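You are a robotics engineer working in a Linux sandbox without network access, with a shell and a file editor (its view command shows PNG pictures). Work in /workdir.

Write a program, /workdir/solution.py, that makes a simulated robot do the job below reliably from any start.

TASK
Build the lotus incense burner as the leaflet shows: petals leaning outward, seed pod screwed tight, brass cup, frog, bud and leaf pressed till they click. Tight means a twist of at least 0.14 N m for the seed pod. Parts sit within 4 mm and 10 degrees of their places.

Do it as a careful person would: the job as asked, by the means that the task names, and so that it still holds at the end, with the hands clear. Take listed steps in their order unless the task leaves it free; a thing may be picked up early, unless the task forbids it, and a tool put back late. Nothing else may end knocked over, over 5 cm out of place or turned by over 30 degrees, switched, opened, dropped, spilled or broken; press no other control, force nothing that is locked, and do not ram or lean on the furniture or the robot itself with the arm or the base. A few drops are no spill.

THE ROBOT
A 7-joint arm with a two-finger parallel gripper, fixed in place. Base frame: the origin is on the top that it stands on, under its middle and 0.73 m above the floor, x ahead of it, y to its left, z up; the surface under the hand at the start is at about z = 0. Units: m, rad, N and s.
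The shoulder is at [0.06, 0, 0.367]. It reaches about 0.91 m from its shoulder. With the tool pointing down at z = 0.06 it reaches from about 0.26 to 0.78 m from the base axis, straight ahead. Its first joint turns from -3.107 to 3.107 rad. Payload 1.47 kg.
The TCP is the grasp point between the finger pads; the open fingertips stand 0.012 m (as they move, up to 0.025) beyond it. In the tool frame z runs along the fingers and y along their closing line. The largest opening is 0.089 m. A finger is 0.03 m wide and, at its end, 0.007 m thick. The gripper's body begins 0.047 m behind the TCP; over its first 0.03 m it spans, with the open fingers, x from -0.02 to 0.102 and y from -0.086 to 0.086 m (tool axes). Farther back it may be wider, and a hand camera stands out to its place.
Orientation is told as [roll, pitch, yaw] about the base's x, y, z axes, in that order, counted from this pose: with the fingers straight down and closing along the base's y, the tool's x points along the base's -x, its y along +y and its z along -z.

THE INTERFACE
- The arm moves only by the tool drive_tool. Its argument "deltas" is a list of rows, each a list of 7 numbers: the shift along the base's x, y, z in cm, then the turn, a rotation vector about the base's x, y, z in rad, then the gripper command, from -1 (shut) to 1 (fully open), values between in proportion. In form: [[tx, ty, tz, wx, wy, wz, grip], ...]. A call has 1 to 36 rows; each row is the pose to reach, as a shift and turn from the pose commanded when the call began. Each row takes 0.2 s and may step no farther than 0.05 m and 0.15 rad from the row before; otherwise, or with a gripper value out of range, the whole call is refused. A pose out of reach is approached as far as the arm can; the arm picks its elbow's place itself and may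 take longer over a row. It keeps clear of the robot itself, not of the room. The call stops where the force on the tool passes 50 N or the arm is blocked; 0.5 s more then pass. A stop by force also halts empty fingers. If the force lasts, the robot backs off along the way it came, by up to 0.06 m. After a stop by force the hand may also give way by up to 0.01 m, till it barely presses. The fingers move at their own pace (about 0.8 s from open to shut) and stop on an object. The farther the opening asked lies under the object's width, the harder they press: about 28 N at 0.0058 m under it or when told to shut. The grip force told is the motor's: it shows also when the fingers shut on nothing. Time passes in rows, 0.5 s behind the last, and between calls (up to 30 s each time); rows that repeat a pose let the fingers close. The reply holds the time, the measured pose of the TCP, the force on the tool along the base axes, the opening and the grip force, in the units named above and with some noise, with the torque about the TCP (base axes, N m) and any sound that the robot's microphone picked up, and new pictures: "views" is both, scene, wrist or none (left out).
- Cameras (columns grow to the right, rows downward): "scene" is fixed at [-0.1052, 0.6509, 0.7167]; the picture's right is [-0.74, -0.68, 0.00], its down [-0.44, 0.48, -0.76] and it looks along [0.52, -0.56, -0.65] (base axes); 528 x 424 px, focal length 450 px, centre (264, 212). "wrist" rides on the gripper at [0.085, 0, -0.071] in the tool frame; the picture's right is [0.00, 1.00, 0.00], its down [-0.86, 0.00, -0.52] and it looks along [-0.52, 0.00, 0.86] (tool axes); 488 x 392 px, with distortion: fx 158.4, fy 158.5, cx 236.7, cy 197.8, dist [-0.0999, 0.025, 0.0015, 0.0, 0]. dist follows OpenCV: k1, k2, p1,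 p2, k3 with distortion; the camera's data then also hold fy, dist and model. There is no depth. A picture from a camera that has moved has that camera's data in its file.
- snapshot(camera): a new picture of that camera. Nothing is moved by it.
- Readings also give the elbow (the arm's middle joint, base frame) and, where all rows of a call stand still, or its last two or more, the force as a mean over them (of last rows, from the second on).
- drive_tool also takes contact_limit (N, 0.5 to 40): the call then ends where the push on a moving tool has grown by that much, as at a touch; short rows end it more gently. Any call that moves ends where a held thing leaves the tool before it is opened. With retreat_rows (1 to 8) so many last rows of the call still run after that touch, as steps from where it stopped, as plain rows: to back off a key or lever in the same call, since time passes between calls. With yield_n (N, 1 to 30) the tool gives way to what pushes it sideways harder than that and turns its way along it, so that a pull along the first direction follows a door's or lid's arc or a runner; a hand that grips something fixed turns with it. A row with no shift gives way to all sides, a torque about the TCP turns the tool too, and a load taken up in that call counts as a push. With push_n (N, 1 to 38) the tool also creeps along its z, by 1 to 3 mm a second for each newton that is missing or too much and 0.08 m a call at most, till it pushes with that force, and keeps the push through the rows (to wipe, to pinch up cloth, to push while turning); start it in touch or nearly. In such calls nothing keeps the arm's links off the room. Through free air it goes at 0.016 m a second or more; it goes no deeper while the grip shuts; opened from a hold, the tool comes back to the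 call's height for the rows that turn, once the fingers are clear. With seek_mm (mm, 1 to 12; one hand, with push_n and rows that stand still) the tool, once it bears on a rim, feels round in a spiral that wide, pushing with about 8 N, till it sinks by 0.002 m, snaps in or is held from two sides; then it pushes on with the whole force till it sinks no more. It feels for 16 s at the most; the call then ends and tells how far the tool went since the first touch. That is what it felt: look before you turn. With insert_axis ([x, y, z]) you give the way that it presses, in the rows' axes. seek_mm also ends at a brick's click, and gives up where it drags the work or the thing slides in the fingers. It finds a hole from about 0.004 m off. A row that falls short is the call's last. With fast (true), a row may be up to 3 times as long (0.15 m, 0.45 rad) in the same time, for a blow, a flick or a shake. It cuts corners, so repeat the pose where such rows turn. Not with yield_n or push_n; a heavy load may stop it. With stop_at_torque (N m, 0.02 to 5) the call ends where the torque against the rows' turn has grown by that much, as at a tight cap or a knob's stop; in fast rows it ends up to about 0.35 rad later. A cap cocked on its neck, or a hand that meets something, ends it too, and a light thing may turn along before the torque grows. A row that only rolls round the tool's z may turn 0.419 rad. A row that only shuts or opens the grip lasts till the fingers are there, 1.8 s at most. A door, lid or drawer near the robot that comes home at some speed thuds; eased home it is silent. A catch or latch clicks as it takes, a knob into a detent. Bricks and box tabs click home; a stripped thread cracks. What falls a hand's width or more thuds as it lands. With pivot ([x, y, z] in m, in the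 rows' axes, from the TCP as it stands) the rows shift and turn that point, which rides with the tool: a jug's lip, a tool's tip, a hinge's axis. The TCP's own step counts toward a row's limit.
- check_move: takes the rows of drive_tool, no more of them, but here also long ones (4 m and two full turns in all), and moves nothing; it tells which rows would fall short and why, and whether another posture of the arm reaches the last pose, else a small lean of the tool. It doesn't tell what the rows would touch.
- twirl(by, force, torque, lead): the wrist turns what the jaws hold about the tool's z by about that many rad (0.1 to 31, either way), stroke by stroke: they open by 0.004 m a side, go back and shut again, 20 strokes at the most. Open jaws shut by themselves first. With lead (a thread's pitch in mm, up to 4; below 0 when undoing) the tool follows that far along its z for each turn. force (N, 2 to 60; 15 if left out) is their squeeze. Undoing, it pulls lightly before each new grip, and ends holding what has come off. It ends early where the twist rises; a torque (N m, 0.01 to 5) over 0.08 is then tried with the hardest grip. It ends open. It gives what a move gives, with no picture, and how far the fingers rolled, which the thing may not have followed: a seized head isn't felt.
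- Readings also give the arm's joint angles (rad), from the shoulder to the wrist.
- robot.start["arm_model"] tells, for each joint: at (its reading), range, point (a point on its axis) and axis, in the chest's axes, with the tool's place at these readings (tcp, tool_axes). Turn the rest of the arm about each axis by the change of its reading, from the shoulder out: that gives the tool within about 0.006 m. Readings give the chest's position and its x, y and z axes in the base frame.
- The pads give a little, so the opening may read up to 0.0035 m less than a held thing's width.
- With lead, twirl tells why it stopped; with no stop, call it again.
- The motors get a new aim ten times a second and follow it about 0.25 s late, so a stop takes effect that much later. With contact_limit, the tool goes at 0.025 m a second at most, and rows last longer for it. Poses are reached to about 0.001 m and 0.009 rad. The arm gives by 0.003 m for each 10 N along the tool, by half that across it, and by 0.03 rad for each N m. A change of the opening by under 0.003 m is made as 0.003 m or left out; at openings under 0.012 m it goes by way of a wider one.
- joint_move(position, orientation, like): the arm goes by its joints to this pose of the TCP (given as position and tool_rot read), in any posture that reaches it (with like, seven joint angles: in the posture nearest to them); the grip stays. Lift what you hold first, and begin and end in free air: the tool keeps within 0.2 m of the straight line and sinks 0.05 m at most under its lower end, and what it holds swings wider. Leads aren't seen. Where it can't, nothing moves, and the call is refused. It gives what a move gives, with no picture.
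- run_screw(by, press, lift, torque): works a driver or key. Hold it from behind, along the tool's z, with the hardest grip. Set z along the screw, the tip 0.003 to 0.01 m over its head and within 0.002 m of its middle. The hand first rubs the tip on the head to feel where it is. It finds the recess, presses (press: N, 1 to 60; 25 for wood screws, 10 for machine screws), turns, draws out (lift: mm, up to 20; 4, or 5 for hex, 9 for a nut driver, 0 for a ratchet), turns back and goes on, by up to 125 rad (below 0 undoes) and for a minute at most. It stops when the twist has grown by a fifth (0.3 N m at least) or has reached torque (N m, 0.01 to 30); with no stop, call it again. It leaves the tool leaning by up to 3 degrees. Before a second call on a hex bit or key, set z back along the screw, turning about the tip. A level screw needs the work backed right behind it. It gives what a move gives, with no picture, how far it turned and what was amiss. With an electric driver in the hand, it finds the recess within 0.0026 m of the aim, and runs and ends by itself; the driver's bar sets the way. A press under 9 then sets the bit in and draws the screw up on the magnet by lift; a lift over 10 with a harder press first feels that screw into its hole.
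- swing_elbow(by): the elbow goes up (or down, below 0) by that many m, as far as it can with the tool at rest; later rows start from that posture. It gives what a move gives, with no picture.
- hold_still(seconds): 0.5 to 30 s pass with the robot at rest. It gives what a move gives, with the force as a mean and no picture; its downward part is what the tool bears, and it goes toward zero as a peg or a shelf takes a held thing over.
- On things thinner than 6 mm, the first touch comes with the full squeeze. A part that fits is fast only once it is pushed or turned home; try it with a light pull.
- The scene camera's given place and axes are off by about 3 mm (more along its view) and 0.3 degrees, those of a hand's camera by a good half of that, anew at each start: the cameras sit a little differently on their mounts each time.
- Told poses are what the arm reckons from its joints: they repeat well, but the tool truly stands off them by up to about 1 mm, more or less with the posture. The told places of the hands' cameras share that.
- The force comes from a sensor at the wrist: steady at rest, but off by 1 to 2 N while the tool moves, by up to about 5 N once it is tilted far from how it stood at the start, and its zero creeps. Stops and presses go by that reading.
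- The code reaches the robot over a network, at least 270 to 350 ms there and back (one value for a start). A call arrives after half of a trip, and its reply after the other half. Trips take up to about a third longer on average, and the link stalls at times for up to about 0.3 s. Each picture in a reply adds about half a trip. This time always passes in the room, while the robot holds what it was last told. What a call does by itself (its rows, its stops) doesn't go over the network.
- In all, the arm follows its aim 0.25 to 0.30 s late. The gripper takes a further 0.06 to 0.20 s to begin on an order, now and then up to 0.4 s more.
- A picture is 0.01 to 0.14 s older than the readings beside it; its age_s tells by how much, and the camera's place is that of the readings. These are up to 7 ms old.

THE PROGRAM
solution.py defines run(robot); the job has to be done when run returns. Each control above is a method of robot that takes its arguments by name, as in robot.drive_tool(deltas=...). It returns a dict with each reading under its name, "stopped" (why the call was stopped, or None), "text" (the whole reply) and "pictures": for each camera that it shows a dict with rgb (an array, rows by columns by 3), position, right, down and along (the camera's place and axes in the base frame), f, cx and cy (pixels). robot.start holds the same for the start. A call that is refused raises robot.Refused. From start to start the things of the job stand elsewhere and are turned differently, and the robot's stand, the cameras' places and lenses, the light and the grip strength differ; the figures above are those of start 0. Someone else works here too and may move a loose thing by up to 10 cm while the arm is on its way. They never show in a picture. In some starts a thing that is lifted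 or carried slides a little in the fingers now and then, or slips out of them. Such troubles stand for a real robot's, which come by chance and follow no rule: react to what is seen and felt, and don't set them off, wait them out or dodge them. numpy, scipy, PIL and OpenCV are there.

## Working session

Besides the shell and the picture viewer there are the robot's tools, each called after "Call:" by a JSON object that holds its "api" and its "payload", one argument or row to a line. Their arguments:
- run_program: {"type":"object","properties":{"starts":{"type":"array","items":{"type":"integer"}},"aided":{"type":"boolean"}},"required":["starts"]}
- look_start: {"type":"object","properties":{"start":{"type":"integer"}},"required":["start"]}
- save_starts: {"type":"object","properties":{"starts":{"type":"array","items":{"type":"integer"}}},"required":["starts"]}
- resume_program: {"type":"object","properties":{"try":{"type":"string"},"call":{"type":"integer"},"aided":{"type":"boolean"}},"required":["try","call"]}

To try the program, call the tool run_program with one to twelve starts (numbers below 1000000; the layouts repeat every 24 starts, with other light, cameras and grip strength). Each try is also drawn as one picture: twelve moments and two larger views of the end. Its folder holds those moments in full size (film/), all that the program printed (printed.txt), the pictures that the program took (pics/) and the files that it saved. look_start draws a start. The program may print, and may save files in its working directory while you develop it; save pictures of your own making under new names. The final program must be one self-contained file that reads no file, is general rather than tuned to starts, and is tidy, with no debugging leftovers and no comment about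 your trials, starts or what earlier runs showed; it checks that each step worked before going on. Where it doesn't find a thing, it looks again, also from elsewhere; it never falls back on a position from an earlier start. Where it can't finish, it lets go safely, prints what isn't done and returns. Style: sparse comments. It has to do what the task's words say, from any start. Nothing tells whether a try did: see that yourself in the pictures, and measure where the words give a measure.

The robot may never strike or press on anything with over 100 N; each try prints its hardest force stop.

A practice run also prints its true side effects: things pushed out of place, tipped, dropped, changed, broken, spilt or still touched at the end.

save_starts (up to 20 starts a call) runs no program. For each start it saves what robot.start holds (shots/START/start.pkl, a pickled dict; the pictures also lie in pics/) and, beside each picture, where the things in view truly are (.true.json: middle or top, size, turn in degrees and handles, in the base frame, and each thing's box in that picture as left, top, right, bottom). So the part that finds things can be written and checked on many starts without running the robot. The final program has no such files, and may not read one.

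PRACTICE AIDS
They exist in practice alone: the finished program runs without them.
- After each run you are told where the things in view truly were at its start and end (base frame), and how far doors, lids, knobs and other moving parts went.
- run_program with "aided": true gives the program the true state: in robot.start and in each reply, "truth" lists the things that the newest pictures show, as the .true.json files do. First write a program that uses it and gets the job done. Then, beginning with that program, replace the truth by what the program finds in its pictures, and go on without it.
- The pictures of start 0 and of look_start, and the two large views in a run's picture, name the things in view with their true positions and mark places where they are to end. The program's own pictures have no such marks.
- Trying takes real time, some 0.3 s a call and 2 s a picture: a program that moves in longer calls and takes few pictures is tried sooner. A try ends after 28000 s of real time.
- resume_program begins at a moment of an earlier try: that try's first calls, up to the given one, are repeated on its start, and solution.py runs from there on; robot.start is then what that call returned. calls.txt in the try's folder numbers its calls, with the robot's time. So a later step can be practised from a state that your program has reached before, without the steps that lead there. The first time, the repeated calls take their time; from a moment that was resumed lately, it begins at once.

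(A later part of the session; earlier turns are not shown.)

```bash
cd /workdir; cat src/60_world.py src/75_scout.py
```

```text
# ---------------------------------------------------------------- what stands where

class Fixture:
    """The dish or a rack; edges is the shape by which it is located."""

    def __init__(self, shape, edges, T):
        self.shape, self.edges, self.T = shape, edges, T


class Site:
    """A part's seat in a fixture, at a depth below the opening."""

    def __init__(self, fixture, seat, depth):
        self.fixture, self.seat, self.depth = fixture, seat, depth

    @property
    def T(self):
        return self.fixture.T @ self.seat if self.fixture else self.seat


class Part:
    def __init__(self, kind, T, merit, support, visible=0.0):
        self.kind, self.T, self.merit, self.support, self.visible = kind, T, merit, support, visible
        self.site, self.left_at, self.troubles = None, None, 0

    @property
    def heart(self):
        return put(self.T, self.kind.heart)


class World:
    def __init__(self, chain, lens):
        self.chain, self.lens = chain, lens
        self.random = np.random.default_rng(1)
        self.racks, self.parts, self.snags, self.haunts = [], [], [], []
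        self.dish = self.leaflet = self.wall = None

    def peaks(self, views, paint, size, heights, centre, span, step, known=()):
        """Places where a patch of that paint may be, the likeliest first."""
        side = np.arange(-span, span + step / 2, step)
        points = lattice(side, side, heights) + centre * LEVEL
        score, free = np.zeros(len(points)), self.in_reach(points)
        score[free] = votes(views, paint, points[free], size, known)
        score = score.reshape(len(side), len(side), -1)
        best = score.max(-1)
        top = (best == ndimage.maximum_filter(best, max(int(0.6 * size / step), 3))) & (best > 0.04)
        places = points.reshape(score.shape + (3,))[(*np.nonzero(top), score.argmax(-1)[top])]
        return places[np.argsort(-best[top])]

    def ground(self, points):
        height = np.zeros(points.shape[:-1])
        for rack in self.racks:
            local = np.abs(put(inv(rack.T), points))
            height[(local[..., 0] < 0.1065) & (local[..., 1] < 0.1115)] = RACK_TOP
        if self.dish is not None:
            local = put(inv(self.dish.T), points)[..., :2] / MM
            radius = norm(local, axis=-1)
            height = np.where(radius < 120, np.interp(radius, (58, 100, 114), (10, 11, 15)) * MM, height)
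            for at, radius, z in (((0, 0), 57, 27), ((0, 0), 35, 41), (GREEN_SOCKET, 10, 25), (PINK_SOCKET, 10, 25)):
                height[norm(local - at, axis=-1) < radius] = z * MM
        return height

    def find_patch(self, views, paint, place, border):
        """The level pose near the place at which the border has that paint just inside it but not outside."""
        inner, outer = (border + by * unit(border * LEVEL) for by in (-0.012, 0.012))

        def merit(poses, _):
            return sum(sign * v.read(v.paint(paint, 1.5), v.pixels(put(poses, points))).mean(1)
                       for v in views for sign, points in ((1, inner), (-1, outer)))

        T = shift((place + self.random.normal(0, 0.035, (600, 3))) * LEVEL) @ yawed(np.arange(600.0))
        return climb(merit, T, (0, 0, 0), [(s * MM * LEVEL, s * 0.01 * UP) for s in (12, 8, 5, 3, 2, 1)],
                     self.random, 6)[0]

    def find_dish(self, views, centre, span):
        best = None
        covers = self.covers(seated=False)
        for place in self.peaks(views, GLAZE, 0.2, [0.012], centre, span, 0.015)[:4]:
            near = nearest_views(views, place, 3)
            if not near:
                continue
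            T = self.find_patch(near, GLAZE, place, polar(np.arange(0, 6.28, 0.2), 0.119, 0.013))
            turned = T @ yawed(np.arange(0, 360, 1.0) * DEG)
            score = sum(v.read(v.paint(paint, 1.5), v.pixels(put(turned, [(*np.multiply(at, MM), 0.023)])))[:, 0]
                        for v in near for paint, at in ((GREEN, GREEN_SOCKET), (PINK, PINK_SOCKET)))
            T = turned[ndimage.gaussian_filter1d(score, 3, mode='wrap').argmax()]
            T, _, support = fit(HUB, T, spread(T, 4 * MM, 0.3 * MM, 0.002, 0.04), near, (4, 3, 2, 2),
                                covers + self.seated_at(T), slack=2 * MM)
            if support > 0.35 and score.max() > 0.4 and (best is None or support > best[0]):
                best = support, T

    def calibrate(self, views):
        """Finds the camera's true seat on the hand, together with the dish."""
        centre = self.dish.T[:3, 3]
        views = [v for v in nearest_views(views, centre, 12) if unit(v.T[:3, 3] - centre)[2] > 0.6]
        for slack, reaches in ((2 * MM, (5, 4, 3, 2)), (0.25 * MM, (4, 3, 2, 2, 1.5, 1.5))):
            self.dish.T = fit(HUB, self.dish.T, spread(self.dish.T, 4 * MM, 0.3 * MM, 0.002, 0.03), views, reaches,
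                              slack=slack, calibrate=slack < MM)[0]

    def find_racks(self, views):
        found = []
        for place in self.peaks(views, WOOD, 0.2, [RACK_TOP], self.dish.T[:3, 3], 0.45, 0.015)[:3]:
            near = nearest_views(views, place, 4)
            if not near or any(norm(place - rack.T[:3, 3]) < 0.15 for rack in found):
                continue
            rough, options = self.find_patch(near, WOOD, place, PINK_RACK.meshes[0][-2]), []
            for shape, slots in ((PINK_RACK, PINK_SLOTS), (WHITE_RACK, WHITE_SLOTS)):
                for T in rough @ yawed(np.arange(4) * np.pi / 2):
                    T, _, support = fit(shape, T, spread(T, 0.01, 0.3 * MM, 0.002, 0.1), near, (6, 4, 2))
                    middles = put(T, slots[:, :3, 3])
                    dark = np.mean([np.clip(-v.read(v.tones(), v.pixels(middles))[:, 2], 0, 1) for v in near])
                    options.append((support + 0.3 * dark, support, Fixture(shape, shape, T)))
            _, support, rack = max(options, key=lambda option: option[0])
            if support > 0.35 and np.divide(*likeness(rack.shape, rack.T[None], near, 0))[0] > 0.3:
                found.append(rack)
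        return found

    def move_fixture(self, fixture, T):
        fixture.T = T
        for part in self.parts:
            if part.site:
                part.T = part.site.T

    def find_line(self, views, inner, outer, poses, turn):
        """The pose at which the inner points are most clearly brighter than the outer ones."""
        def merit(poses, stage):
            score = 0
            for view in views:
                level = view.kept('level', lambda: np.log(cv2.blur(view.rgb.mean(-1), (3, 3)) + 10))
                a, b = view.pixels(put(poses, inner)), view.pixels(put(poses, outer))
                step = np.clip(view.read(level, a) - view.read(level, b), -0.3, 0.45)
                plain = view.read(view.paint(TOP), b) + 0.3
                score += (step * plain * ~view.read(view.hand_mask(), a) * ~view.read(view.hand_mask(), b)).mean(1)
            return score
        steps = [(s * MM * LEVEL, s * turn * UP) for s in (12, 10, 8, 6, 4, 3, 2, 1)]
        return climb(merit, poses, (0, 0, 0), steps, self.random, 10)[0]

    def find_leaflet(self, views):
        """The leaflet's board, which faces the dish, and the wall behind it."""
        self.lens.board = None
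        count, across, up = 4000, np.linspace(-0.2, 0.2, 15), np.linspace(0.01, 0.13, 5)
        away = heading(self.dish.T[:3, 3] - self.chain.foot) + self.random.uniform(-1.3, 1.3, count)
        places = self.random.uniform((0.13, -0.12, 0), (0.36, 0.12, 0), (count, 3))
        poses = shift(self.dish.T[:3, 3]) @ yawed(away) @ pose(at=places)
        sides = lattice([0], (-1, 1), up)
        board = pitched(28.5 * DEG)
        inner = put(board, np.vstack([lattice([0], across, [0.007]), sides * (1, 0.203, 1)]))
        outer = np.vstack([lattice([-0.012], across, [0]), put(board, sides * (1, 0.222, 1))])
        T = self.find_line(views, inner, outer, poses, 0.005)
        self.leaflet = fit(LEAFLET, T, spread(T, 0.01, 0.5 * MM, 0.003, 0.04), nearest_views(views, T[:3, 3], 6),
                           (6, 4, 3, 2))[0]
        self.lens.board = self.leaflet @ pitched(28.5 * DEG)
        along = np.r_[-0.5:-0.24:0.03, 0.26:0.5:0.03]
        poses = self.leaflet @ shift(self.random.uniform((0.15, 0, 0), (0.26, 0, 0), (300, 3)))
        poses = poses @ yawed(self.random.uniform(-0.08, 0.08, 300))
        self.wall = self.find_line(views, lattice([0], along, [0.012]), lattice([-0.01], along, [0]), poses, 0.002)

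    def seated_at(self, dish):
        return [(p.kind.shape, dish @ p.site.seat) for p in self.parts if self.is_built_in(p)]

    def is_built_in(self, part):
        return part.site is not None and part.site.fixture is self.dish

    def loose(self, kind=None):
        return [part for part in self.parts if kind in (None, part.kind) and not self.is_built_in(part)]

    def covers(self, but=None, seated=True):
        return [(p.kind.shape, p.T) for p in self.parts if p is not but and (seated or not self.is_built_in(p))]

    def search(self, kind, place, views, wide=4 * MM, guess=None, but=None):
        """The part of that kind about that place that fits the views best, at rest or in any pose."""
        shape, count, random = kind.shape, 500, self.random
        hull = thinned(shape.hull, 6 * MM)
        scale = shape.size * views[0].focal[0] / norm(place - views[0].T[:3, 3])

        def merit(poses, stage):
            lowest = put(poses, hull)[..., 2].min(1)
            blur = round(0.06 * scale + 0.5) if stage < 0.4 else 0.7
            return likeness(shape, poses, views, blur, self.ground)[0] + 8 * np.minimum(lowest + 1.5 * MM, 0)

        def alike(A, B):
            points = [(0, 0, 0), 2 * shape.centre] if kind.round else hull
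            return norm(put(A, points) - put(B, points), axis=1).mean() < 0.12 * shape.size

        def best(poses, free, most, handicap):
            steps = [(s * (0.3 * MM + 0.015 * shape.size) * (1 if free else LEVEL), s * 0.04 * (1 if free else UP))
                     for s in (5, 5, 4, 3, 3, 2, 2, 1.5, 1)[::1 if free else 2]]
            tried = []
            for T in climb(merit, poses, kind.heart, steps, random, 24 if free else 6):
                if len(tried) < most and not any(alike(T, other) for other in tried):
                    tried.append(T)
                    doubt = spread(T, 3 * MM, *((3 * MM, 0.15) if free else (0.4 * MM, 0.025)), 0.15)
                    found.append(self.refine(kind, T, doubt, views, (3, 3, 2, 1.5), but))
                    found[-1].merit -= handicap

        found, turns = [], yawed(random.uniform(0, 2 * np.pi, count))
        places = place + random.normal(0, wide, (count, 3))
        for rank, T in enumerate(kind.rests(self.ground(place[None])[0])):
            if abs(put(T, kind.heart)[2] - place[2]) < 0.02 + 3 * wide:
                best(shift(places[:150] * LEVEL) @ turns[:150] @ T, False, 1 if kind.round else 2, 0.04 * min(rank, kind.spins))
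        tilts = pose(random.normal(0, (0.3, 1.0, 0), (count, 3)) + (0, 0.5 * kind.lies.max(), 0))
        best(shift(places) @ turns @ tilts @ shift(-kind.heart), True, 4, 0.1 if kind.spins else 0.02)
        if guess is not None:
            found.append(self.refine(kind, guess, spread(guess, 3 * MM, 1 * MM, 0.05, 0.15), views, (3, 3, 2, 1.5), but))
        return max(found, key=lambda part: part.merit + (0 if guess is None else 0.04 * part.T[:3, 2] @ guess[:3, 2]))

    def refine(self, kind, T, doubt, views, reaches, but=None):
        def ground(points):
            height = self.ground(points)
            for other in self.parts:
                if self.is_built_in(other) and (other.kind, kind) in ((POD, CUP), (CUP, CONE)):
                    top = other.T[2, 3] + other.kind.shape.hull[:, 2].max()
                    height[norm((points - other.T[:3, 3]) * LEVEL, axis=-1) < 0.012] = top
            return height

        shape, covers = kind.shape, self.covers(but)
        T, visible, support = fit(shape, T, doubt, views, reaches, covers, ground)
        score, total = likeness(shape, T[None], views, 0, ground)
        merit = support + np.clip(score[0] / total[0], -0.5, 1) - np.mean([halo(shape, T, v, covers) for v in views])
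        points = put(T, shape.hull)
        buried = np.mean(points[:, 2] < self.ground(points) - 3 * MM) * (tilt_of(T) > 0.35 or not kind.stem)
        return Part(kind, T, merit / 2 + 40 * min(points[:, 2].min() + 2 * MM, 0) - 0.5 * buried, support, visible)

    def in_reach(self, points):
        free = norm(points - self.chain.foot, axis=-1) < 0.82
        free &= (np.abs(points[..., :2] - (0, 0.04)) > (0.14, 0.175)).any(-1)
        if self.wall is not None:
            x, y, z = put(inv(self.leaflet), points).T
            free &= (put(inv(self.wall), points)[..., 0] < 0) & ~((x > 0.55 * z) & (np.abs(y) < 0.21))
        return free

    def outside(self, points):
        """How far the points lie outside the part of the top on which the things of the job stand."""
        corners = [put(fixture.T, fixture.shape.hull) for fixture in [self.dish, *self.racks]]
        planes = ConvexHull(np.vstack(corners + self.haunts)[:, :2]).equations
        return (points[..., :2] @ planes[:, :2].T + planes[:, 2]).max(-1)

    def discover(self, kind, views, wanted, centre=None, span=0.62):
        """Adds parts of that kind that the views show, till there are enough good ones."""
        size = 2 * norm(np.ptp(kind.shape.meshes[0].reshape(-1, 3), axis=0)) / 3
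        heights = [0.008, 0.02, 0.034, 0.048] + [0.075, 0.09, 0.105] * (kind in (BUD, LEAF))
        centre, tried, doubtful, good = self.dish.T[:3, 3] if centre is None else centre, [], [], []
        for _ in range(3):
            known, before = self.covers() + [(HUB, self.dish.T)], len(good)
            places = self.peaks(views, kind.shape.paints[0], size, heights, centre, span, max(size / 6, 4 * MM), known)
            for place in places[:wanted + 6]:
                near = nearest_views(views, place, 3)
                if not near or any(norm(place - other) < 0.008 for other in tried):
                    continue
                tried.append(place)
                part = self.search(kind, place, near, 0.12 * size + 2 * MM)
                least = 0.35 if self.outside(part.heart) < 0.11 else 0.72 if kind is CUP else 0.5
                if part.merit > max(least, 0.6) and self.is_new(part):
                    good.append(part)
                    self.parts.append(part)
                    self.haunts.append(part.heart)
                elif part.merit > least:
                    doubtful.append(part)
                if len(good) == wanted:
                    return good
            if len(good) == before:
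                break
        for part in sorted(doubtful, key=lambda part: -part.merit):
            if len(good) < wanted and self.is_new(part):
                good.append(part)
                self.parts.append(part)
        return good

    def is_new(self, part):
        return all(norm(part.heart - other.heart) > 0.014 for other in self.parts)


# ---------------------------------------------------------------- looking about

class Scout:
    """Takes the camera about and keeps the world up to date."""

    def __init__(self, hand):
        self.hand, self.lens = hand, Lens()
        self.world, self.clutter = World(hand.chain, self.lens), None

    def picture(self, reply=None):
        reply = reply or self.hand.drive([self.hand.aim], views='wrist')
        return View(reply['pictures']['wrist'], self.lens, self.hand.width)

    def look(self, target, eyes, space):
        return [self.picture()] if self.hand.face(target, eyes, space) else []

    def look_down(self, spot, height, space):
        out = (spot - self.hand.chain.foot) * LEVEL
        eye = self.hand.chain.foot + unit(out) * np.clip(norm(out), 0.28, 0.6) + height * UP
        return self.look(spot, eye, space) or self.look(spot, eye - 0.08 * unit(out) + 0.04 * UP, space)

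    def look_round(self, target, space, turn=0.0):
        """Two close views from opposite sides."""
        out = heading(target - self.hand.chain.foot) + turn
        views = []
        for side in (1, -1):
            for angles, radius, height in (((70, 90, 110), 0.11, 0.22), ((50, 90, 130, 155), 0.11, 0.28)):
                view = self.look(target, target + polar(out + side * np.multiply(angles, DEG), radius, height), space)
                if view:
                    views += view
                    break
        return views

    def sweep(self, spots, height, space):
        """Views down on the spots, which are given as seen from the dish toward the wall."""
        world, foot = self.world, self.hand.chain.foot
        spots = put(shift(world.dish.T[:3, 3]) @ yawed(heading(world.wall[:3, 0])), [(*spot, 0) for spot in spots])
        spots = spots[np.argsort(heading(spots - foot))][::1 if self.hand.q[0] < 0 else -1]
        return [view for spot in spots if 0.2 < norm(spot - foot) < 0.9 for view in self.look_down(spot, height, space)]

    def balance(self, views):
        self.lens.light = table_colour(views)
        for view in views:
            view.cache.clear()

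    def survey(self):
        world, foot, space = self.world, self.hand.chain.foot, Space(self.hand.chain)
        views, T = [], None
        for angle in (0, 50, -50, 100, -100, 25, -25):
            views += self.look_down(foot + polar(angle * DEG, 0.32), 0.42, space)
            if views:
                self.balance(views)
                T = world.find_dish(views, foot, 0.6)
            if T is not None:
                break
        else:
            raise Setback('the dish is nowhere to be seen')
        world.dish = Fixture(DISH, HUB, T)
        for angle, radius in ((40, 0.42), (0, 0.4), (-40, 0.42)):
            views += self.look_down(foot + polar(heading(T[:3, 3] - foot) + angle * DEG, radius), 0.41, space)
        self.balance(views)
        world.calibrate(views)
        world.find_leaflet(views)
        self.clutter = Clutter(world)
        space = self.clutter.space()
        views += self.sweep([(-0.16, 0.24), (-0.16, -0.24), (0.14, 0.3), (0.14, -0.3), (-0.12, 0.48), (-0.12, -0.48),
                             (0.18, 0.5), (0.18, -0.5)], 0.37, space)
        views += self.look_round(T[:3, 3] + 0.04 * UP, space)
        self.balance(views)
        world.calibrate(views)
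        world.find_leaflet(views)
        world.racks = world.find_racks(views)
        for kind, count in ((POD, 1), (BUD, 1), (LEAF, 1), (FROG, 1), (PINK_PETAL, 5), (WHITE_PETAL, 5), (CUP, 1),
                            (CONE, 1)):
            world.discover(kind, views, count)
            for view in views:
                view.cache.clear()
        self.clutter = Clutter(world)
        self.clutter.carve(views)
        return views

    def search_for(self, kind, near=None):
        """Looks for a missing part: about the place where it was lost, then all over, from other places each time."""
        world = self.world
        for attempt in range(-2 if near is not None else 0, 3):
            space = self.clutter.space()
            if attempt < 0:
                views = self.look_round(near * LEVEL + 0.05 * UP, space, attempt + 2)
                views += self.look_down(near * LEVEL, 0.34, space)
                found = views and world.discover(kind, views, 1, near, 0.25)
            else:
                spots = lattice((-0.2, 0.14), (-0.5, -0.28, 0, 0.28, 0.5)) + world.random.uniform(-0.07, 0.07, (10, 2))
                views = self.sweep(spots, world.random.uniform(0.3, 0.38), space)
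                found = views and world.discover(kind, views, 1)
            if found:
                self.clutter.carve(views)
                return
        raise Setback(f'the {kind.name} is nowhere to be seen')

    def find_again(self, fixture):
        world = self.world
        views = self.look_round(fixture.T[:3, 3] + 0.08 * UP, self.clutter.space())
        if fixture is world.dish:
            T = world.find_dish(views, fixture.T[:3, 3], 0.2)
        else:
            T = next((rack.T for rack in world.find_racks(views) if rack.shape is fixture.shape), None)
        if T is not None:
            world.move_fixture(fixture, T)

    def see_fixture(self, fixture, views, wide=False):
        doubt = spread(fixture.T, (4 if wide else 1) * MM, 1 * MM, 0.002, 0.03 if wide else 0.006)
        T, _, support = fit(fixture.edges, fixture.T, doubt, views, (5, 3, 2, 1.5) if wide else (2, 1.5),
                            self.world.covers(), slack=(0.02 if len(views) == 1 else 0.25) * MM)
        if support > 0.35:
            self.world.move_fixture(fixture, T)
        return support > 0.35

    def update(self, part, views):
        """Finds a loose part anew in the views; if it isn't about where it was, the world forgets it."""
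        world = self.world
        seen = world.refine(part.kind, part.T, spread(part.T, 3 * MM, 1 * MM, 0.05, 0.15), views, (3, 3, 2, 1.5), part)
        if seen.merit < 0.8:
            seen = world.search(part.kind, part.heart, views, 3 * MM, part.T, part)
        if part.left_at:
            placed = self.measure(seen, part.left_at, views, part)
            seen = placed if placed.merit > seen.merit - 0.06 else seen
        if seen.merit < 0.5 and seen.support < 0.62:
            world.parts.remove(part)
            world.discover(part.kind, views, 1, part.heart, 0.16)
            return False
        part.T, part.merit, part.site = seen.T, seen.merit, None
        return True

    def inspect(self, part):
        """Looks closely at a part and its neighbours; returns the views."""
        world, place = self.world, part.heart
        views = self.look_round(place, self.clutter.space(), 0.5 * (part.troubles - 1))
        if not views:
            raise Setback(f'no view of the {part.kind.name}')
        if part.left_at:
            self.see_fixture(part.left_at.fixture, views, True)
        if not self.update(part, views):
            raise Setback(f'the {part.kind.name} is not where it was')
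        for other in world.loose():
            if other is not part and norm(other.heart - place) < 0.1 and len(nearest_views(views, other.heart, 2)) > 1:
                self.update(other, views)
        self.clutter.carve(views)
        return views

    def measure(self, seen, site, views, but):
        """The part as the views show it, if it is taken to stand at the site with its heart as seen."""
        T = site.T @ shift(0, 0, np.clip((inv(site.T) @ seen.T)[2, 3], 0, site.depth))
        if seen.kind in (BUD, LEAF):
            T = T @ pose(np.cross(UP, unit(put(inv(T), seen.heart))))
        return self.world.refine(seen.kind, T, spread(T, 0.8 * MM, 2 * MM, 0.07, 0.1), views, (4, 3, 2, 1.5), but)
```

```bash
cd /workdir; cat src/70_plan.py src/25_parts.py
```

```text
# ---------------------------------------------------------------- choosing grips

def lead_in(T):
    """The poses by way of which the hand comes to T: raised, then drawn back."""
    back = T @ shift(0, 0, -0.04)
    return shift(0.045 * UP) @ back, back


def squared_up(kind, T, across=None):
    """A round part's pose, spun so that its y lies level, or along that line."""
    if not kind.round or (across is None and abs(T[2, 2]) > 0.97):
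        return T
    return T @ yawed(heading(T[:3, :3].T @ (np.cross(UP, T[:3, 2]) if across is None else across)) - np.pi / 2)


def levelled(kind, T):
    """A rolled petal's pose as level fingers meet it, with the hold as low as the lower edge."""
    (hold, width), across = kind.holds[0], T[:3, 1]
    turn = unit(np.cross(across, across * LEVEL)) * abs(np.arcsin(across[2]))
    return shift(-width / 2 * abs(across[2]) * UP) @ about(put(T, hold), turn) @ T


class Grips:
    """All ways to hold a kind of part: turns of the hand about the hold, each with a choice of spots on the pads."""

    def __init__(self, kind, hold, width):
        self.kind, self.hold, self.width = kind, hold, width
        by_tab = hold[2] < 0
        spins = np.arange(0, 360, 20) * DEG if kind.spins else np.array([0.0])
        leans = (np.arange(0, 181, 7.5) if kind.spins else np.arange(-120, 121, 6) + 180 * by_tab) * DEG
        spin, self.lean, side = lattice(spins, leans, (0, np.pi)).T
        self.turns = shift(self.hold) @ yawed(spin) @ pitched(self.lean) @ yawed(side) @ frame(TOOL_DOWN, (0, 0, 0))
        self.spins = len(spins) if kind.round else 1
        across, depth = lattice((0, 8, -8) if kind.round else (0, 4, -4, 7, -7, 10, -10, 11, -11),
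                                (2.5, 3.2, 4, 5, 6, 8, 11, 14) if kind.spins or by_tab else (4, 5, 6, 8, 11, 14)).T
        self.offsets = np.c_[across * MM, 0 * across, depth * MM - fingertip(self.width)]
        self.cost = 0.012 * np.maximum(9 - depth, 0) ** 2 + 0.003 * np.abs(across)
        self.cost += (0.15 if kind.spins else 0.05) * np.maximum(np.abs(across) - 6, 0)
        self.turn_cost = (1.0 if kind.spins else 0.3) * np.abs(self.lean - np.pi * by_tab)
        if not kind.spins and not by_tab:
            eye = unit(put(self.turns, [CAMERA[:3, 3] - (0, 0, 0.015)])[:, 0] - kind.hold)
            self.turn_cost += np.exp(-(np.arccos(eye @ unit(kind.shape.meshes[0][-1, 0])) / (22 * DEG)) ** 2)
        self.landmarks = [hold, (hold + kind.shape.meshes[0][-1, 0]) / 2, hold * (0.5, 1, 0.5)]
        self.wide = min(self.width + 9 * MM, WIDEST)
        self.taking, self.leaving = HandField(self.width, self.wide), HandField(self.width, self.width + 3 * MM)
        points, opened = kind.shape.points, HandField(self.wide, self.wide)
        side = np.abs(points[:, 1]) if not kind.spins else norm(points[:, :2], axis=1)
        wider = points[side > width / 2 + 1.5 * MM]
        own = [np.minimum(opened.room(put(inv(T), points), self.offsets), self.taking.room(put(inv(T), wider), self.offsets))
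               for T in self.turns[:2 * len(leans)]]
        self.fits = np.tile(np.array(own) > 2.5 * MM, (len(spins), 1))

    def only(self, in_tool):
        """The one grip in which a part is held."""
        one = copy(self)
        one.turns = yawed(np.arange(self.spins) * 20 * DEG) @ inv(squared_up(self.kind, in_tool, np.eye(3)[1]))
        one.lean = np.maximum(np.pi - tilt_of(one.turns) - 10 * DEG, 0)
        one.offsets, one.cost, one.turn_cost = np.zeros((1, 3)), np.zeros(1), np.zeros(self.spins)
        one.fits = np.ones((self.spins, 1), bool)
        return one

    def within(self, lean):
        """Which turns lean no farther than that, and let the camera see the foot of a stem past its head."""
        count = len(self.turns) // self.spins
        good = np.abs(self.lean[:count]) <= lean + 1e-6
        if self.kind in (BUD, LEAF):
            head, width = self.kind.holds[0]
            eyes = put(self.turns[:count], [CAMERA[:3, 3] + self.offsets.mean(0)])[:, 0]
            good &= norm(eyes * LEVEL, axis=1) * head[2] > (width / 2 + 6 * MM) * eyes[:, 2]
        return good[:, None]

    def costs(self, T, space, near, field, allowed):
        """For the part at T the cost of each allowed grip, infinite where it can't be had, and the arm's postures."""
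        poses, allowed = T @ self.turns, allowed & self.fits
        costs, postures = np.full(self.fits.shape, np.inf), np.zeros((len(poses), 7))
        i = np.flatnonzero(allowed.any(1) & (poses[:, 2, 2] < -0.2))
        if len(i):
            room, floor = space.hand_room(poses[i], self.offsets, field)
            free = allowed[i] & (room > 0.9 * MM) & (floor > -0.5 * MM)
            cost = 150 * np.maximum(6 * MM - room, 0) + 700 * np.maximum(2 * MM - room, 0)
            costs[i] = np.where(free, cost + 100 * np.maximum(3 * MM - floor, 0), np.inf)
            i = i[free.any(1)]
        if len(i):
            poses = poses[i] @ pose(at=self.offsets[(costs[i] + self.cost).argmin(1)])
            postures[i], cost = space.approaches(poses, near)
            cost += self.turn_cost[i] / 2 + sum(0.6 * space.hides(point, poses) for point in put(T, self.landmarks))
            if field is self.leaving:
                cost += 50 * np.maximum(0.57 - unit(put(poses, [CAMERA[:3, 3]])[:, 0] - T[:3, 3])[:, 2], 0) ** 2
            costs[i] += cost[:, None]
        return costs, postures


class Options:
    """The grips that can be had on a part at one pose; a round part's spin is left free."""

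    def __init__(self, grips, T, space, near, field, allowed=True):
        self.grips, self.T = grips, squared_up(grips.kind, T)
        allowed = np.broadcast_to(allowed, (len(grips.turns) // grips.spins, len(grips.offsets)))
        costs, self.postures = grips.costs(self.T, space, near, field, np.tile(allowed, (grips.spins, 1)))
        costs = costs.reshape(-1, *allowed.shape)
        self.costs, self.turn = costs.min(0), costs.argmin(0) * len(allowed) + np.arange(len(allowed))[:, None]
        self.open = np.isfinite(self.costs)

    def reach(self, grip):
        """The tool's pose in that grip, and the arm's posture on the way there."""
        turn = self.turn[grip]
        return self.T @ self.grips.turns[turn] @ shift(self.grips.offsets[grip[1]]), self.postures[turn]


class Plan:
    """A grip that takes a part to a site, from where it is or else from the hand."""

    def __init__(self, take, leave, site, extra):
        costs = leave.costs + leave.grips.cost + (take.costs if take else 0)
        grip = np.unravel_index(costs.argmin(), costs.shape)
        self.cost, self.site, self.grips = costs.min() + extra, site, leave.grips
        self.take, self.leave = take and take.reach(grip), leave.reach(grip)


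def cheapest(plans):
    return min(plans, key=lambda plan: plan.cost)


class Planner:
    """Finds the next move of a part toward the dish: straight there, into a rack for a new grip, or to a free spot."""

    def __init__(self, clutter, step, part, near):
        self.world, self.space, self.step, self.part, self.near = clutter.world, clutter.space(part), step, part, near
        self.kind, self.grips = part.kind, step.grips[0]
        self.ends = self.endings(self.grips)
        self.stands = None

    def taking(self, grips, T, allowed=True):
        return Options(grips, T, self.space, self.near, grips.taking, allowed)

    def leaving(self, grips, T, allowed=True):
        return Options(grips, T, self.space, self.near, grips.leaving, allowed)

    def endings(self, grips):
        return [self.leaving(grips, site.T, grips.within(self.step.lean)) for site in self.step.sites]

    def direct(self, take, ends):
        """The best move into the dish, where the hardest seats come first."""
        return cheapest(Plan(take, end, site, -1.3 * min(best.costs.min(), 5))
                        for end, best, site in zip(ends, self.ends, self.step.sites))

    def is_free(self, T):
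        points = put(T, thinned(self.kind.shape.points, 5 * MM))
        points = points[points[:, 2] > self.world.ground(points) + 8 * MM]
        return self.space.others.query(points)[0].min() > 7 * MM

    def holders(self):
        """The free slots or holes of the racks that take the part, each with the cost of going on from there."""
        if self.stands is None:
            seats = {(PINK_PETAL, PINK_RACK): PINK_SLOTS, (WHITE_PETAL, WHITE_RACK): WHITE_SLOTS}
            sites = [Site(rack, seat @ yawed(turn), TAB) for rack in self.world.racks
                     for seat in seats.get((self.kind, rack.shape), []) for turn in (0, np.pi)]
            sites += [Site(rack, shift(np.multiply((*hole, 3), MM)), 17 * MM) for rack in self.world.racks
                      for shape, hole in ((PINK_RACK, PINK_HOLE), (WHITE_RACK, WHITE_HOLE))
                      if rack.shape is shape and self.kind in (BUD, LEAF)]
            others = [put(T, shape.points) for shape, T in self.world.covers(self.part)]
            ending, self.stands = np.any([end.open for end in self.ends], 0), []
            for site in sites:
                if self.is_free(site.T) and all(norm((p - site.T[:3, 3]) * LEVEL, axis=1).min() > 0.011 for p in others):
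                    onward = self.direct(self.taking(self.grips, site.T, ending), self.ends).cost + 1.5
                    if np.isfinite(onward):
                        self.stands.append((site, self.leaving(self.grips, site.T, self.grips.within(np.pi)), onward))
        return self.stands

    def short_way(self, take):
        """The best move to the dish or a rack."""
        return cheapest([self.direct(take, self.ends)]
                        + [Plan(take, stand, site, onward) for site, stand, onward in self.holders()])

    def room(self, places, above):
        """The level distance of the places from all that rises over that height."""
        things = np.vstack([self.space.rough, self.space.fine])
        return cKDTree(things[(things[:, 2] > above) & (things[:, 2] < 0.12)] * LEVEL).query(places * LEVEL)[0]

    def spots(self, count):
        """Roomy flat places between the things of the job."""
        world, size = self.world, self.kind.shape.size
        side = np.arange(-0.5, 0.5, 0.015)
        places = lattice(side, side, [0]) + world.dish.T[:3, 3] * LEVEL
        places = places[(world.outside(places) < -0.02) & (norm(places - world.dish.T[:3, 3], axis=1) > 0.14)]
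        places[:, 2] = world.ground(places)
        ring = places[:, None] + polar(np.arange(12) * np.pi / 6, size + 0.012)
        places = places[(world.ground(ring) == places[:, 2:]).all(1) & world.in_reach(places)]
        room = np.where(places[:, 2] > 0, self.room(places, RACK_TOP + MM), self.room(places, 2 * MM))
        merit = np.minimum(room, 0.1) - 0.3 * np.abs(norm(places - world.chain.foot, axis=1) - 0.42)
        chosen = []
        for i in np.argsort(-merit):
            if room[i] > size + 0.01 and all(norm(places[i] - other) > 0.07 for other in chosen):
                chosen.append(places[i])
        return chosen[:count]

    def restings(self, grips, take):
        """Plans that set the part down elsewhere; a petal may also be left to tip over onto its back."""
        kind, found = self.kind, []
        ways = [[(tilt, tilt)] for tilt in kind.lies]
        if not kind.spins:
            ways[0] += [(tilt * DEG, kind.lies[0]) for tilt in (40, 95, 20, 110, 8, 120, 130)]
        for spot in self.spots(4) if take is None or take.open.any() else []:
            for way in ways:
                for turn in np.arange(0, 1 if kind.round and abs(np.sin(way[0][0])) < 0.1 else 360, 40) * DEG:
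                    at = shift(spot) @ yawed(turn)
                    for left, rest in way:
                        site = Site(None, at @ kind.resting(left, 1.5 * MM), 0)
                        plan = Plan(take, self.leaving(grips, site.T, take.open if take else True), site, left != rest)
                        if np.isfinite(plan.cost):
                            again = [self.taking(other, at @ kind.resting(rest)) for other in self.step.grips]
                            longer = min(options.costs.min() for options in again) + 12 + 4 * abs(rest)
                            plan.cost += 2 + min(self.short_way(again[0]).cost, longer)
                            found.append(plan)
                            break
            if any(plan.cost < 9 for plan in found):
                break
        return found

    def plan(self):
        """The best next move for the part from where it is."""
        T = self.part.T
        takes = [self.taking(self.grips, T)]
        if not self.kind.spins and 0.1 < abs(T[2, 1]) < 0.4:
            takes.append(self.taking(self.grips, levelled(self.kind, T)))
        best = self.direct(takes[0], self.ends)
        for take, enough in zip(takes, (2, 7)):
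            if best.cost > enough and take.open.any():
                best = cheapest([best, self.short_way(take)])
        for take in takes + [self.taking(grips, T) for grips in self.step.grips[1:] if best.cost > 7]:
            if best.cost > 7:
                best = cheapest([best, *self.restings(take.grips, take)])
        return best if np.isfinite(best.cost) else None

    def replan(self, grips, in_tool):
        """The best next move for the part as it is held."""
        grips = grips.only(in_tool)
        best = self.direct(None, self.endings(grips))
        if best.cost > 1:
            best = cheapest([best] + [Plan(None, self.leaving(grips, site.T, grips.within(np.pi)), site, onward)
                                      for site, _, onward in self.holders()])
        if best.cost > 7:
            best = cheapest([best, *self.restings(grips, None)])
        return best if np.isfinite(best.cost) else None

    def drag(self):
        """How the shut fingers can draw a hemmed-in part into the open: tool pose, posture and shift."""
        world, heart, foot = self.world, self.part.heart, self.world.chain.foot
        points = put(self.part.T, thinned(self.kind.shape.points, 4 * MM))
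        floor = world.ground(points).min()
        touch = heart * LEVEL + points[norm((points - heart) * LEVEL, axis=1) < 0.012, 2].max() * UP
        shifts = polar(np.arange(0, 360, 15)[:, None] * DEG, np.arange(0, 0.056, 0.005))
        room = self.room(points + shifts[..., None, :], floor + 6 * MM).min(-1)
        merit = np.minimum(room, 0.03) - 0.1 * np.abs(norm(heart + shifts - foot, axis=-1) - 0.42)
        merit -= np.maximum(world.outside(heart + shifts), 0)
        merit[np.logical_or.accumulate(room < np.minimum(room[:, :1] - MM, 4 * MM), axis=1)] = -1
        shifts, merit, pulls = shifts[:, 3:].reshape(-1, 3), merit[:, 3:].ravel(), []
        for pull in shifts[np.argsort(-merit)[:(merit > -1).sum()]]:
            if all(norm(pull - other) > 0.013 for other in pulls):
                pulls.append(pull)
        return self.reach_down(touch, 0, 50, pulls, 0.013)

    def elbow_room(self):
        """A short shift of the dish that takes its peg away from the robot's column, as far as there is room."""
        world = self.world
        centre, peg = world.dish.T[:3, 3], put(world.dish.T, np.multiply((*PEG, 0), MM)) * LEVEL - world.chain.foot
        shifts = polar(heading(peg) + np.arange(-45, 46, 15)[:, None] * DEG, np.arange(0, 0.037, 0.004)).reshape(-1, 3)
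        things = np.vstack([self.space.rough, self.space.fine]) * LEVEL
        things = cKDTree(things[norm(things - centre * LEVEL, axis=1) > 0.122])
        room = things.query((centre + shifts) * LEVEL)[0]
        merit = np.minimum(norm(peg + shifts, axis=1), 0.195) - 0.3 * norm(shifts, axis=1)
        return shifts[np.where(room >= min(room[0], 0.13), merit, -1).argmax()]

    def reach_down(self, point, opening, lean, onwards, edge=0.0):
        """The handiest tool pose with the fingertips, or their lower edge, at the point, and its posture.

        With them comes the first of the onward shifts for which the hand has room.
        """
        turns = yawed(np.arange(0, 360, 15) * DEG)[:, None] @ pitched(np.arange(-lean, lean + 1, 10) * DEG)
        turns, field = turns.reshape(-1, 4, 4), HandField(opening, opening)
        poses = shift(point) @ turns @ frame(TOOL_DOWN, (0, 0, 0))
        poses = poses @ pose(at=np.outer(np.sign(poses[:, 2, 0].round(3)), (edge, 0, 0)) - fingertip(opening) * UP)
        postures, costs = self.space.approaches(poses, self.near)
        costs += 8 * tilt_of(turns)
        for onward in onwards:
            i, room = np.flatnonzero(np.isfinite(costs)), np.full(len(poses), np.inf)
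            for share in (0, 1, 0.5):
                if len(i):
                    rooms = self.space.hand_room(shift(share * onward) @ poses[i], np.zeros((1, 3)), field)
                    room[i] = np.minimum(room[i], np.minimum(rooms[0], rooms[1] + 2 * MM)[:, 0])
                    i = i[room[i] > 2 * MM]
                    if share == 0:
                        costs[np.setdiff1d(np.arange(len(costs)), i)] = np.inf
            if len(i):
                best = i[np.argmin(costs[i] + 200 * np.maximum(0.01 - room[i], 0))]
                return poses[best], postures[best], onward
        return None

# ---------------------------------------------------------------- the parts

TOP, WOOD, GLAZE, KHAKI, WHITE, PINK, PALE, BRASS, LIME, MOSS, GREEN, BROWN, TEAK = range(13)
# Hue and its tolerance in degrees, range of saturation, range of brightness; all against the table top.
PAINTS = {TOP: (0, 90, 0, 0.05, -0.5, 0.25), WOOD: (-63, 5, 0.17, 0.33, -0.5, 0.5),
          GLAZE: (-157, 9, 0.2, 0.6, -0.7, 0.5), KHAKI: (-80, 3, 0.17, 0.45, -0.7, 0.6),
          WHITE: (90, 90, 0, 0.12, 0.36, 2), PINK: (23, 14, 0.2, 0.9, -0.8, 2), PALE: (40, 55, 0.08, 0.7, -0.5, 2),
          BRASS: (-72, 8, 0.42, 2, -1.7, 1), LIME: (-95, 4, 0.35, 2, -0.9, 0.8),
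          MOSS: (-113, 6, 0.22, 0.5, -0.9, 0.5), GREEN: (-122, 6, 0.45, 1.2, -0.9, 0.6),
          BROWN: (-23, 10, 0.11, 0.36, -2, -0.4), TEAK: (-48, 14, 0.08, 0.45, -1.2, 0.3)}
RACK_TOP = 20 * MM
TAB = 13 * MM
PINK_SEATS = yawed((180 + 72 * np.arange(5)) * DEG) @ shift(25.5 * MM, 0, 41 * MM)
WHITE_SEATS = yawed(72 * np.arange(5) * DEG) @ shift(46 * MM, 0, 27 * MM)
GREEN_SOCKET, PINK_SOCKET, PEG = (76.05, 55.25), (76.05, -55.25), (-88, 0)


def ring_marks(at, radius, z, count):
    outward = polar(np.arange(count) * 2 * np.pi / count)
    return list(np.stack([(outward * radius + (*at, z)) * MM, -outward], 1))


def slot_marks(seats, width):
    edge = [((s * 3, u * width, 0), (-s, 0, 0)) for s in (1, -1) for u in np.linspace(-0.33, 0.33, 5)]
    edge += [((u, s * width / 2, 0), (0, -s, 0)) for s in (1, -1) for u in (-0.8, 0.8)]
    return [(put(T, np.multiply(at, MM)), T[:3, :3] @ out) for T in seats for at, out in edge]


def socket(at):
    return lathe([(11.5, 13), (9.8, 24.5), (9.3, 25), (0, 25)], 24, at=at)


HUB = Shape((lathe([(57.1, 14), (57.1, 25.5), (56.6, 26.5), (55.6, 27), (35, 27), (35, 39.5), (34.5, 40.5),
                    (33.5, 41), (3.8, 41), (3.8, 55), (0, 55)], 96), KHAKI),
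            (socket(GREEN_SOCKET), GREEN), (socket(PINK_SOCKET), PINK),
            marks=slot_marks(PINK_SEATS, 12) + slot_marks(WHITE_SEATS, 16)
            + ring_marks(GREEN_SOCKET, 3.8, 25, 8) + ring_marks(PINK_SOCKET, 3.8, 25, 8), lowest=16.5 * MM)
DISH = Shape((lathe([(116, 0), (120, 14), (114, 15), (100, 11), (58, 10)], 120, 4), GLAZE),
             *zip(HUB.meshes, (KHAKI, GREEN, PINK)), (lathe([(2.9, 10), (2.9, 20), (0, 20)], 8, at=PEG), BRASS))
PINK_SLOTS = pose(at=np.array([(-75, -68, 20), (-75, 0, 20), (-75, 68, 20), (-5, -34, 20), (-5, 34, 20)]) * MM)
WHITE_SLOTS = pose(at=np.array([(-75, -74, 20), (-75, 0, 20), (-75, 74, 20), (0, -37, 20), (0, 37, 20)]) * MM)
PINK_HOLE, WHITE_HOLE = (75, -50), (80, 70)
PINK_RACK, WHITE_RACK = (Shape((slab(210, 220, 0, 20, (70, 70, 4)), WOOD), lowest=15 * MM,
                               marks=slot_marks(slots, width) + ring_marks(hole, 3.8, 20, 8))
                         for slots, width, hole in ((PINK_SLOTS, 12, PINK_HOLE), (WHITE_SLOTS, 16, WHITE_HOLE)))
PLATE = Shape((slab(280, 350, 0, 100) + (0, 0.04, 0), TOP))
LEAFLET = Shape((put(pitched(28.5 * DEG), slab(3, 420, 0, 301, (1, 50, 40))), WHITE))


class Kind:
    """A sort of part. Its z points up in the finished burner.

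    holds are (x, z, width across y) of the places to grip it: the first to fit it, the second only to turn it over.
    lies are the tilts at which it rests; stem is how deep it stands in a rack.
    """

    def __init__(self, name, shape, holds, lies, stem=0.0, spins=True, round=True):
        self.name, self.shape, self.spins, self.round = name, shape, spins, round and spins
        self.holds = [(np.array([x, 0, z]) * MM, width * MM) for x, z, width in holds]
        self.hold, self.stem, self.lies = self.holds[0][0], stem * MM, np.multiply(lies, DEG)
        self.heart = shape.meshes[0].reshape(-1, 3).mean(0)

    def resting(self, tilt, height=0.0):
        """Its pose at that tilt on a flat top, with the heart over the origin."""
        T = pitched(tilt) @ shift(-self.heart)
        return shift(0, 0, height - put(T, self.shape.hull)[:, 2].min()) @ T

    def rests(self, height):
        """Its poses at rest at that height, the commonest first; a stem or tab may stand in a hole."""
        standing = [self.resting(0, height - self.stem)] if self.stem and height else []
        return standing + [self.resting(tilt, height) for tilt in self.lies]


PINK_PETAL = Kind('pink petal', Shape(
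    (blade(22.5, (-1.6, 53.1), (-0.3, 0.9, 2.5, 3.7, 3.4, 1.5, -0.4, -1.7), (5.7, 9.7, 14.6, 17.4, 15, 9.3, 4.4, 1.2),
           (0.4, 1.4, 3.5, 4.9, 3.4, 1.1, 0.2, 0), (4.9, 4.8, 4.7, 4.5, 4.2, 3.9, 3.6, 1.7)), PINK),
    (slab(5.7, 11.75, -13, 0.4), KHAKI), tint=(PALE, -5, 22)),
    [(6.8, 19, 34), (0, -8.5, 11.7)], (69, -113), 12.4, spins=False)
WHITE_PETAL = Kind('white petal', Shape(
    (blade(39, (-2.1, 58.4), (0.1, 1.5, 3.8, 6.1, 6.5, 4.7, 2.3, 0.5), (7.2, 12.3, 18.2, 22.8, 21.8, 14.2, 6.7, 1.5),
           (0.5, 1.9, 4.8, 7.9, 6.2, 1.7, 0.2, 0), (4.9, 4.9, 4.8, 4.7, 4.5, 4.3, 4.2, 2.1)), WHITE),
    (slab(5.8, 15.7, -13, 0.5), KHAKI), tint=(PALE, 40, 50)),
    [(15.5, 21.3, 45.5), (0, -8.5, 15.7)], (51.5, -128), 12.4, spins=False)
POD = Kind('seed pod', Shape(
    (lathe([(0, 0), (10.4, 0), (11.6, 13), (18.6, 27.3), (18.6, 41.1), (18.1, 41.8), (9.2, 41.8), (9.2, 28), (0, 28)],
           40), LIME), marks=ring_marks((0, 0), 9.2, 41.8, 16)), [(0, 35, 37), (0, 7, 22.5)], (0, 73, 180))
CUP = Kind('brass cup', Shape(
    (lathe([(0, 0), (7.6, 0), (8, 0.6), (8.4, 16.5), (9.1, 17.5), (9.1, 18.6), (8.8, 19), (7, 19), (7, 11.5),
            (0, 11.5)], step=1.5), BRASS),
    marks=ring_marks((0, 0), 7, 19, 14)), [(0, 15, 18), (0, 4, 17.5)], (0, 90, 180))
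CONE = Kind('incense cone', Shape(
    (lathe([(0, 0), (6.2, 0), (5.9, 18.6), (3.3, 26.9), (1, 33.5), (0, 34)], 24, 1.5), BROWN)), [(0, 16, 12)], (0, 90))
FROG = Kind('frog', Shape(
    (lathe([(0, 0), (15.8, 0), (16.9, 1.8), (16.9, 10.8), (15.4, 12.4), (0, 12.7)], 40), MOSS),
    (egg((-1.7, 0, 24.1), (13, 7, 5.2), -18), MOSS), (egg((6.1, 0, 29.7), (7.8, 3.4, 3), -9), MOSS),
    *[(egg((x, side * y, z), radii, pitch), MOSS) for side in (1, -1) for x, y, z, radii, pitch in
      ((7.4, 3.7, 32.3, 0.9, 0), (-6.9, 9.9, 20.8, (6.7, 0.8, 0.8), -55), (6.1, 7.3, 19.7, (1.7, 1.9, 7), -13))]),
    [(0, 8.3, 33.8)], (0, 100, -100), round=False)
BUD = Kind('bud', Shape(
    (lathe([(0, 87.5), (7.7, 88.2), (11.9, 92.8), (13.1, 99.5), (12, 105.9), (8.8, 114.1), (1.4, 123), (0, 123.2)]),
     PINK), (lathe([(0, 0), (2.3, 0), (3, 87.5)], 16, 2.5), BRASS)), [(0, 99, 26), (0, 55, 5.6)], (84,), 17)
LEAF = Kind('leaf', Shape(
    (lathe([(0, 74.6), (3.7, 74.6), (22.4, 79.6), (26.9, 83), (27.2, 88), (26.5, 91), (0, 90)], 48), GREEN),
    (lathe([(0, 0), (2.7, 0), (3.1, 9), (3.7, 74.6)], 16, 2.5), BRASS)),
    [(0, 86, 54), (0, 45, 6.8)], (74, 180), 17)
```

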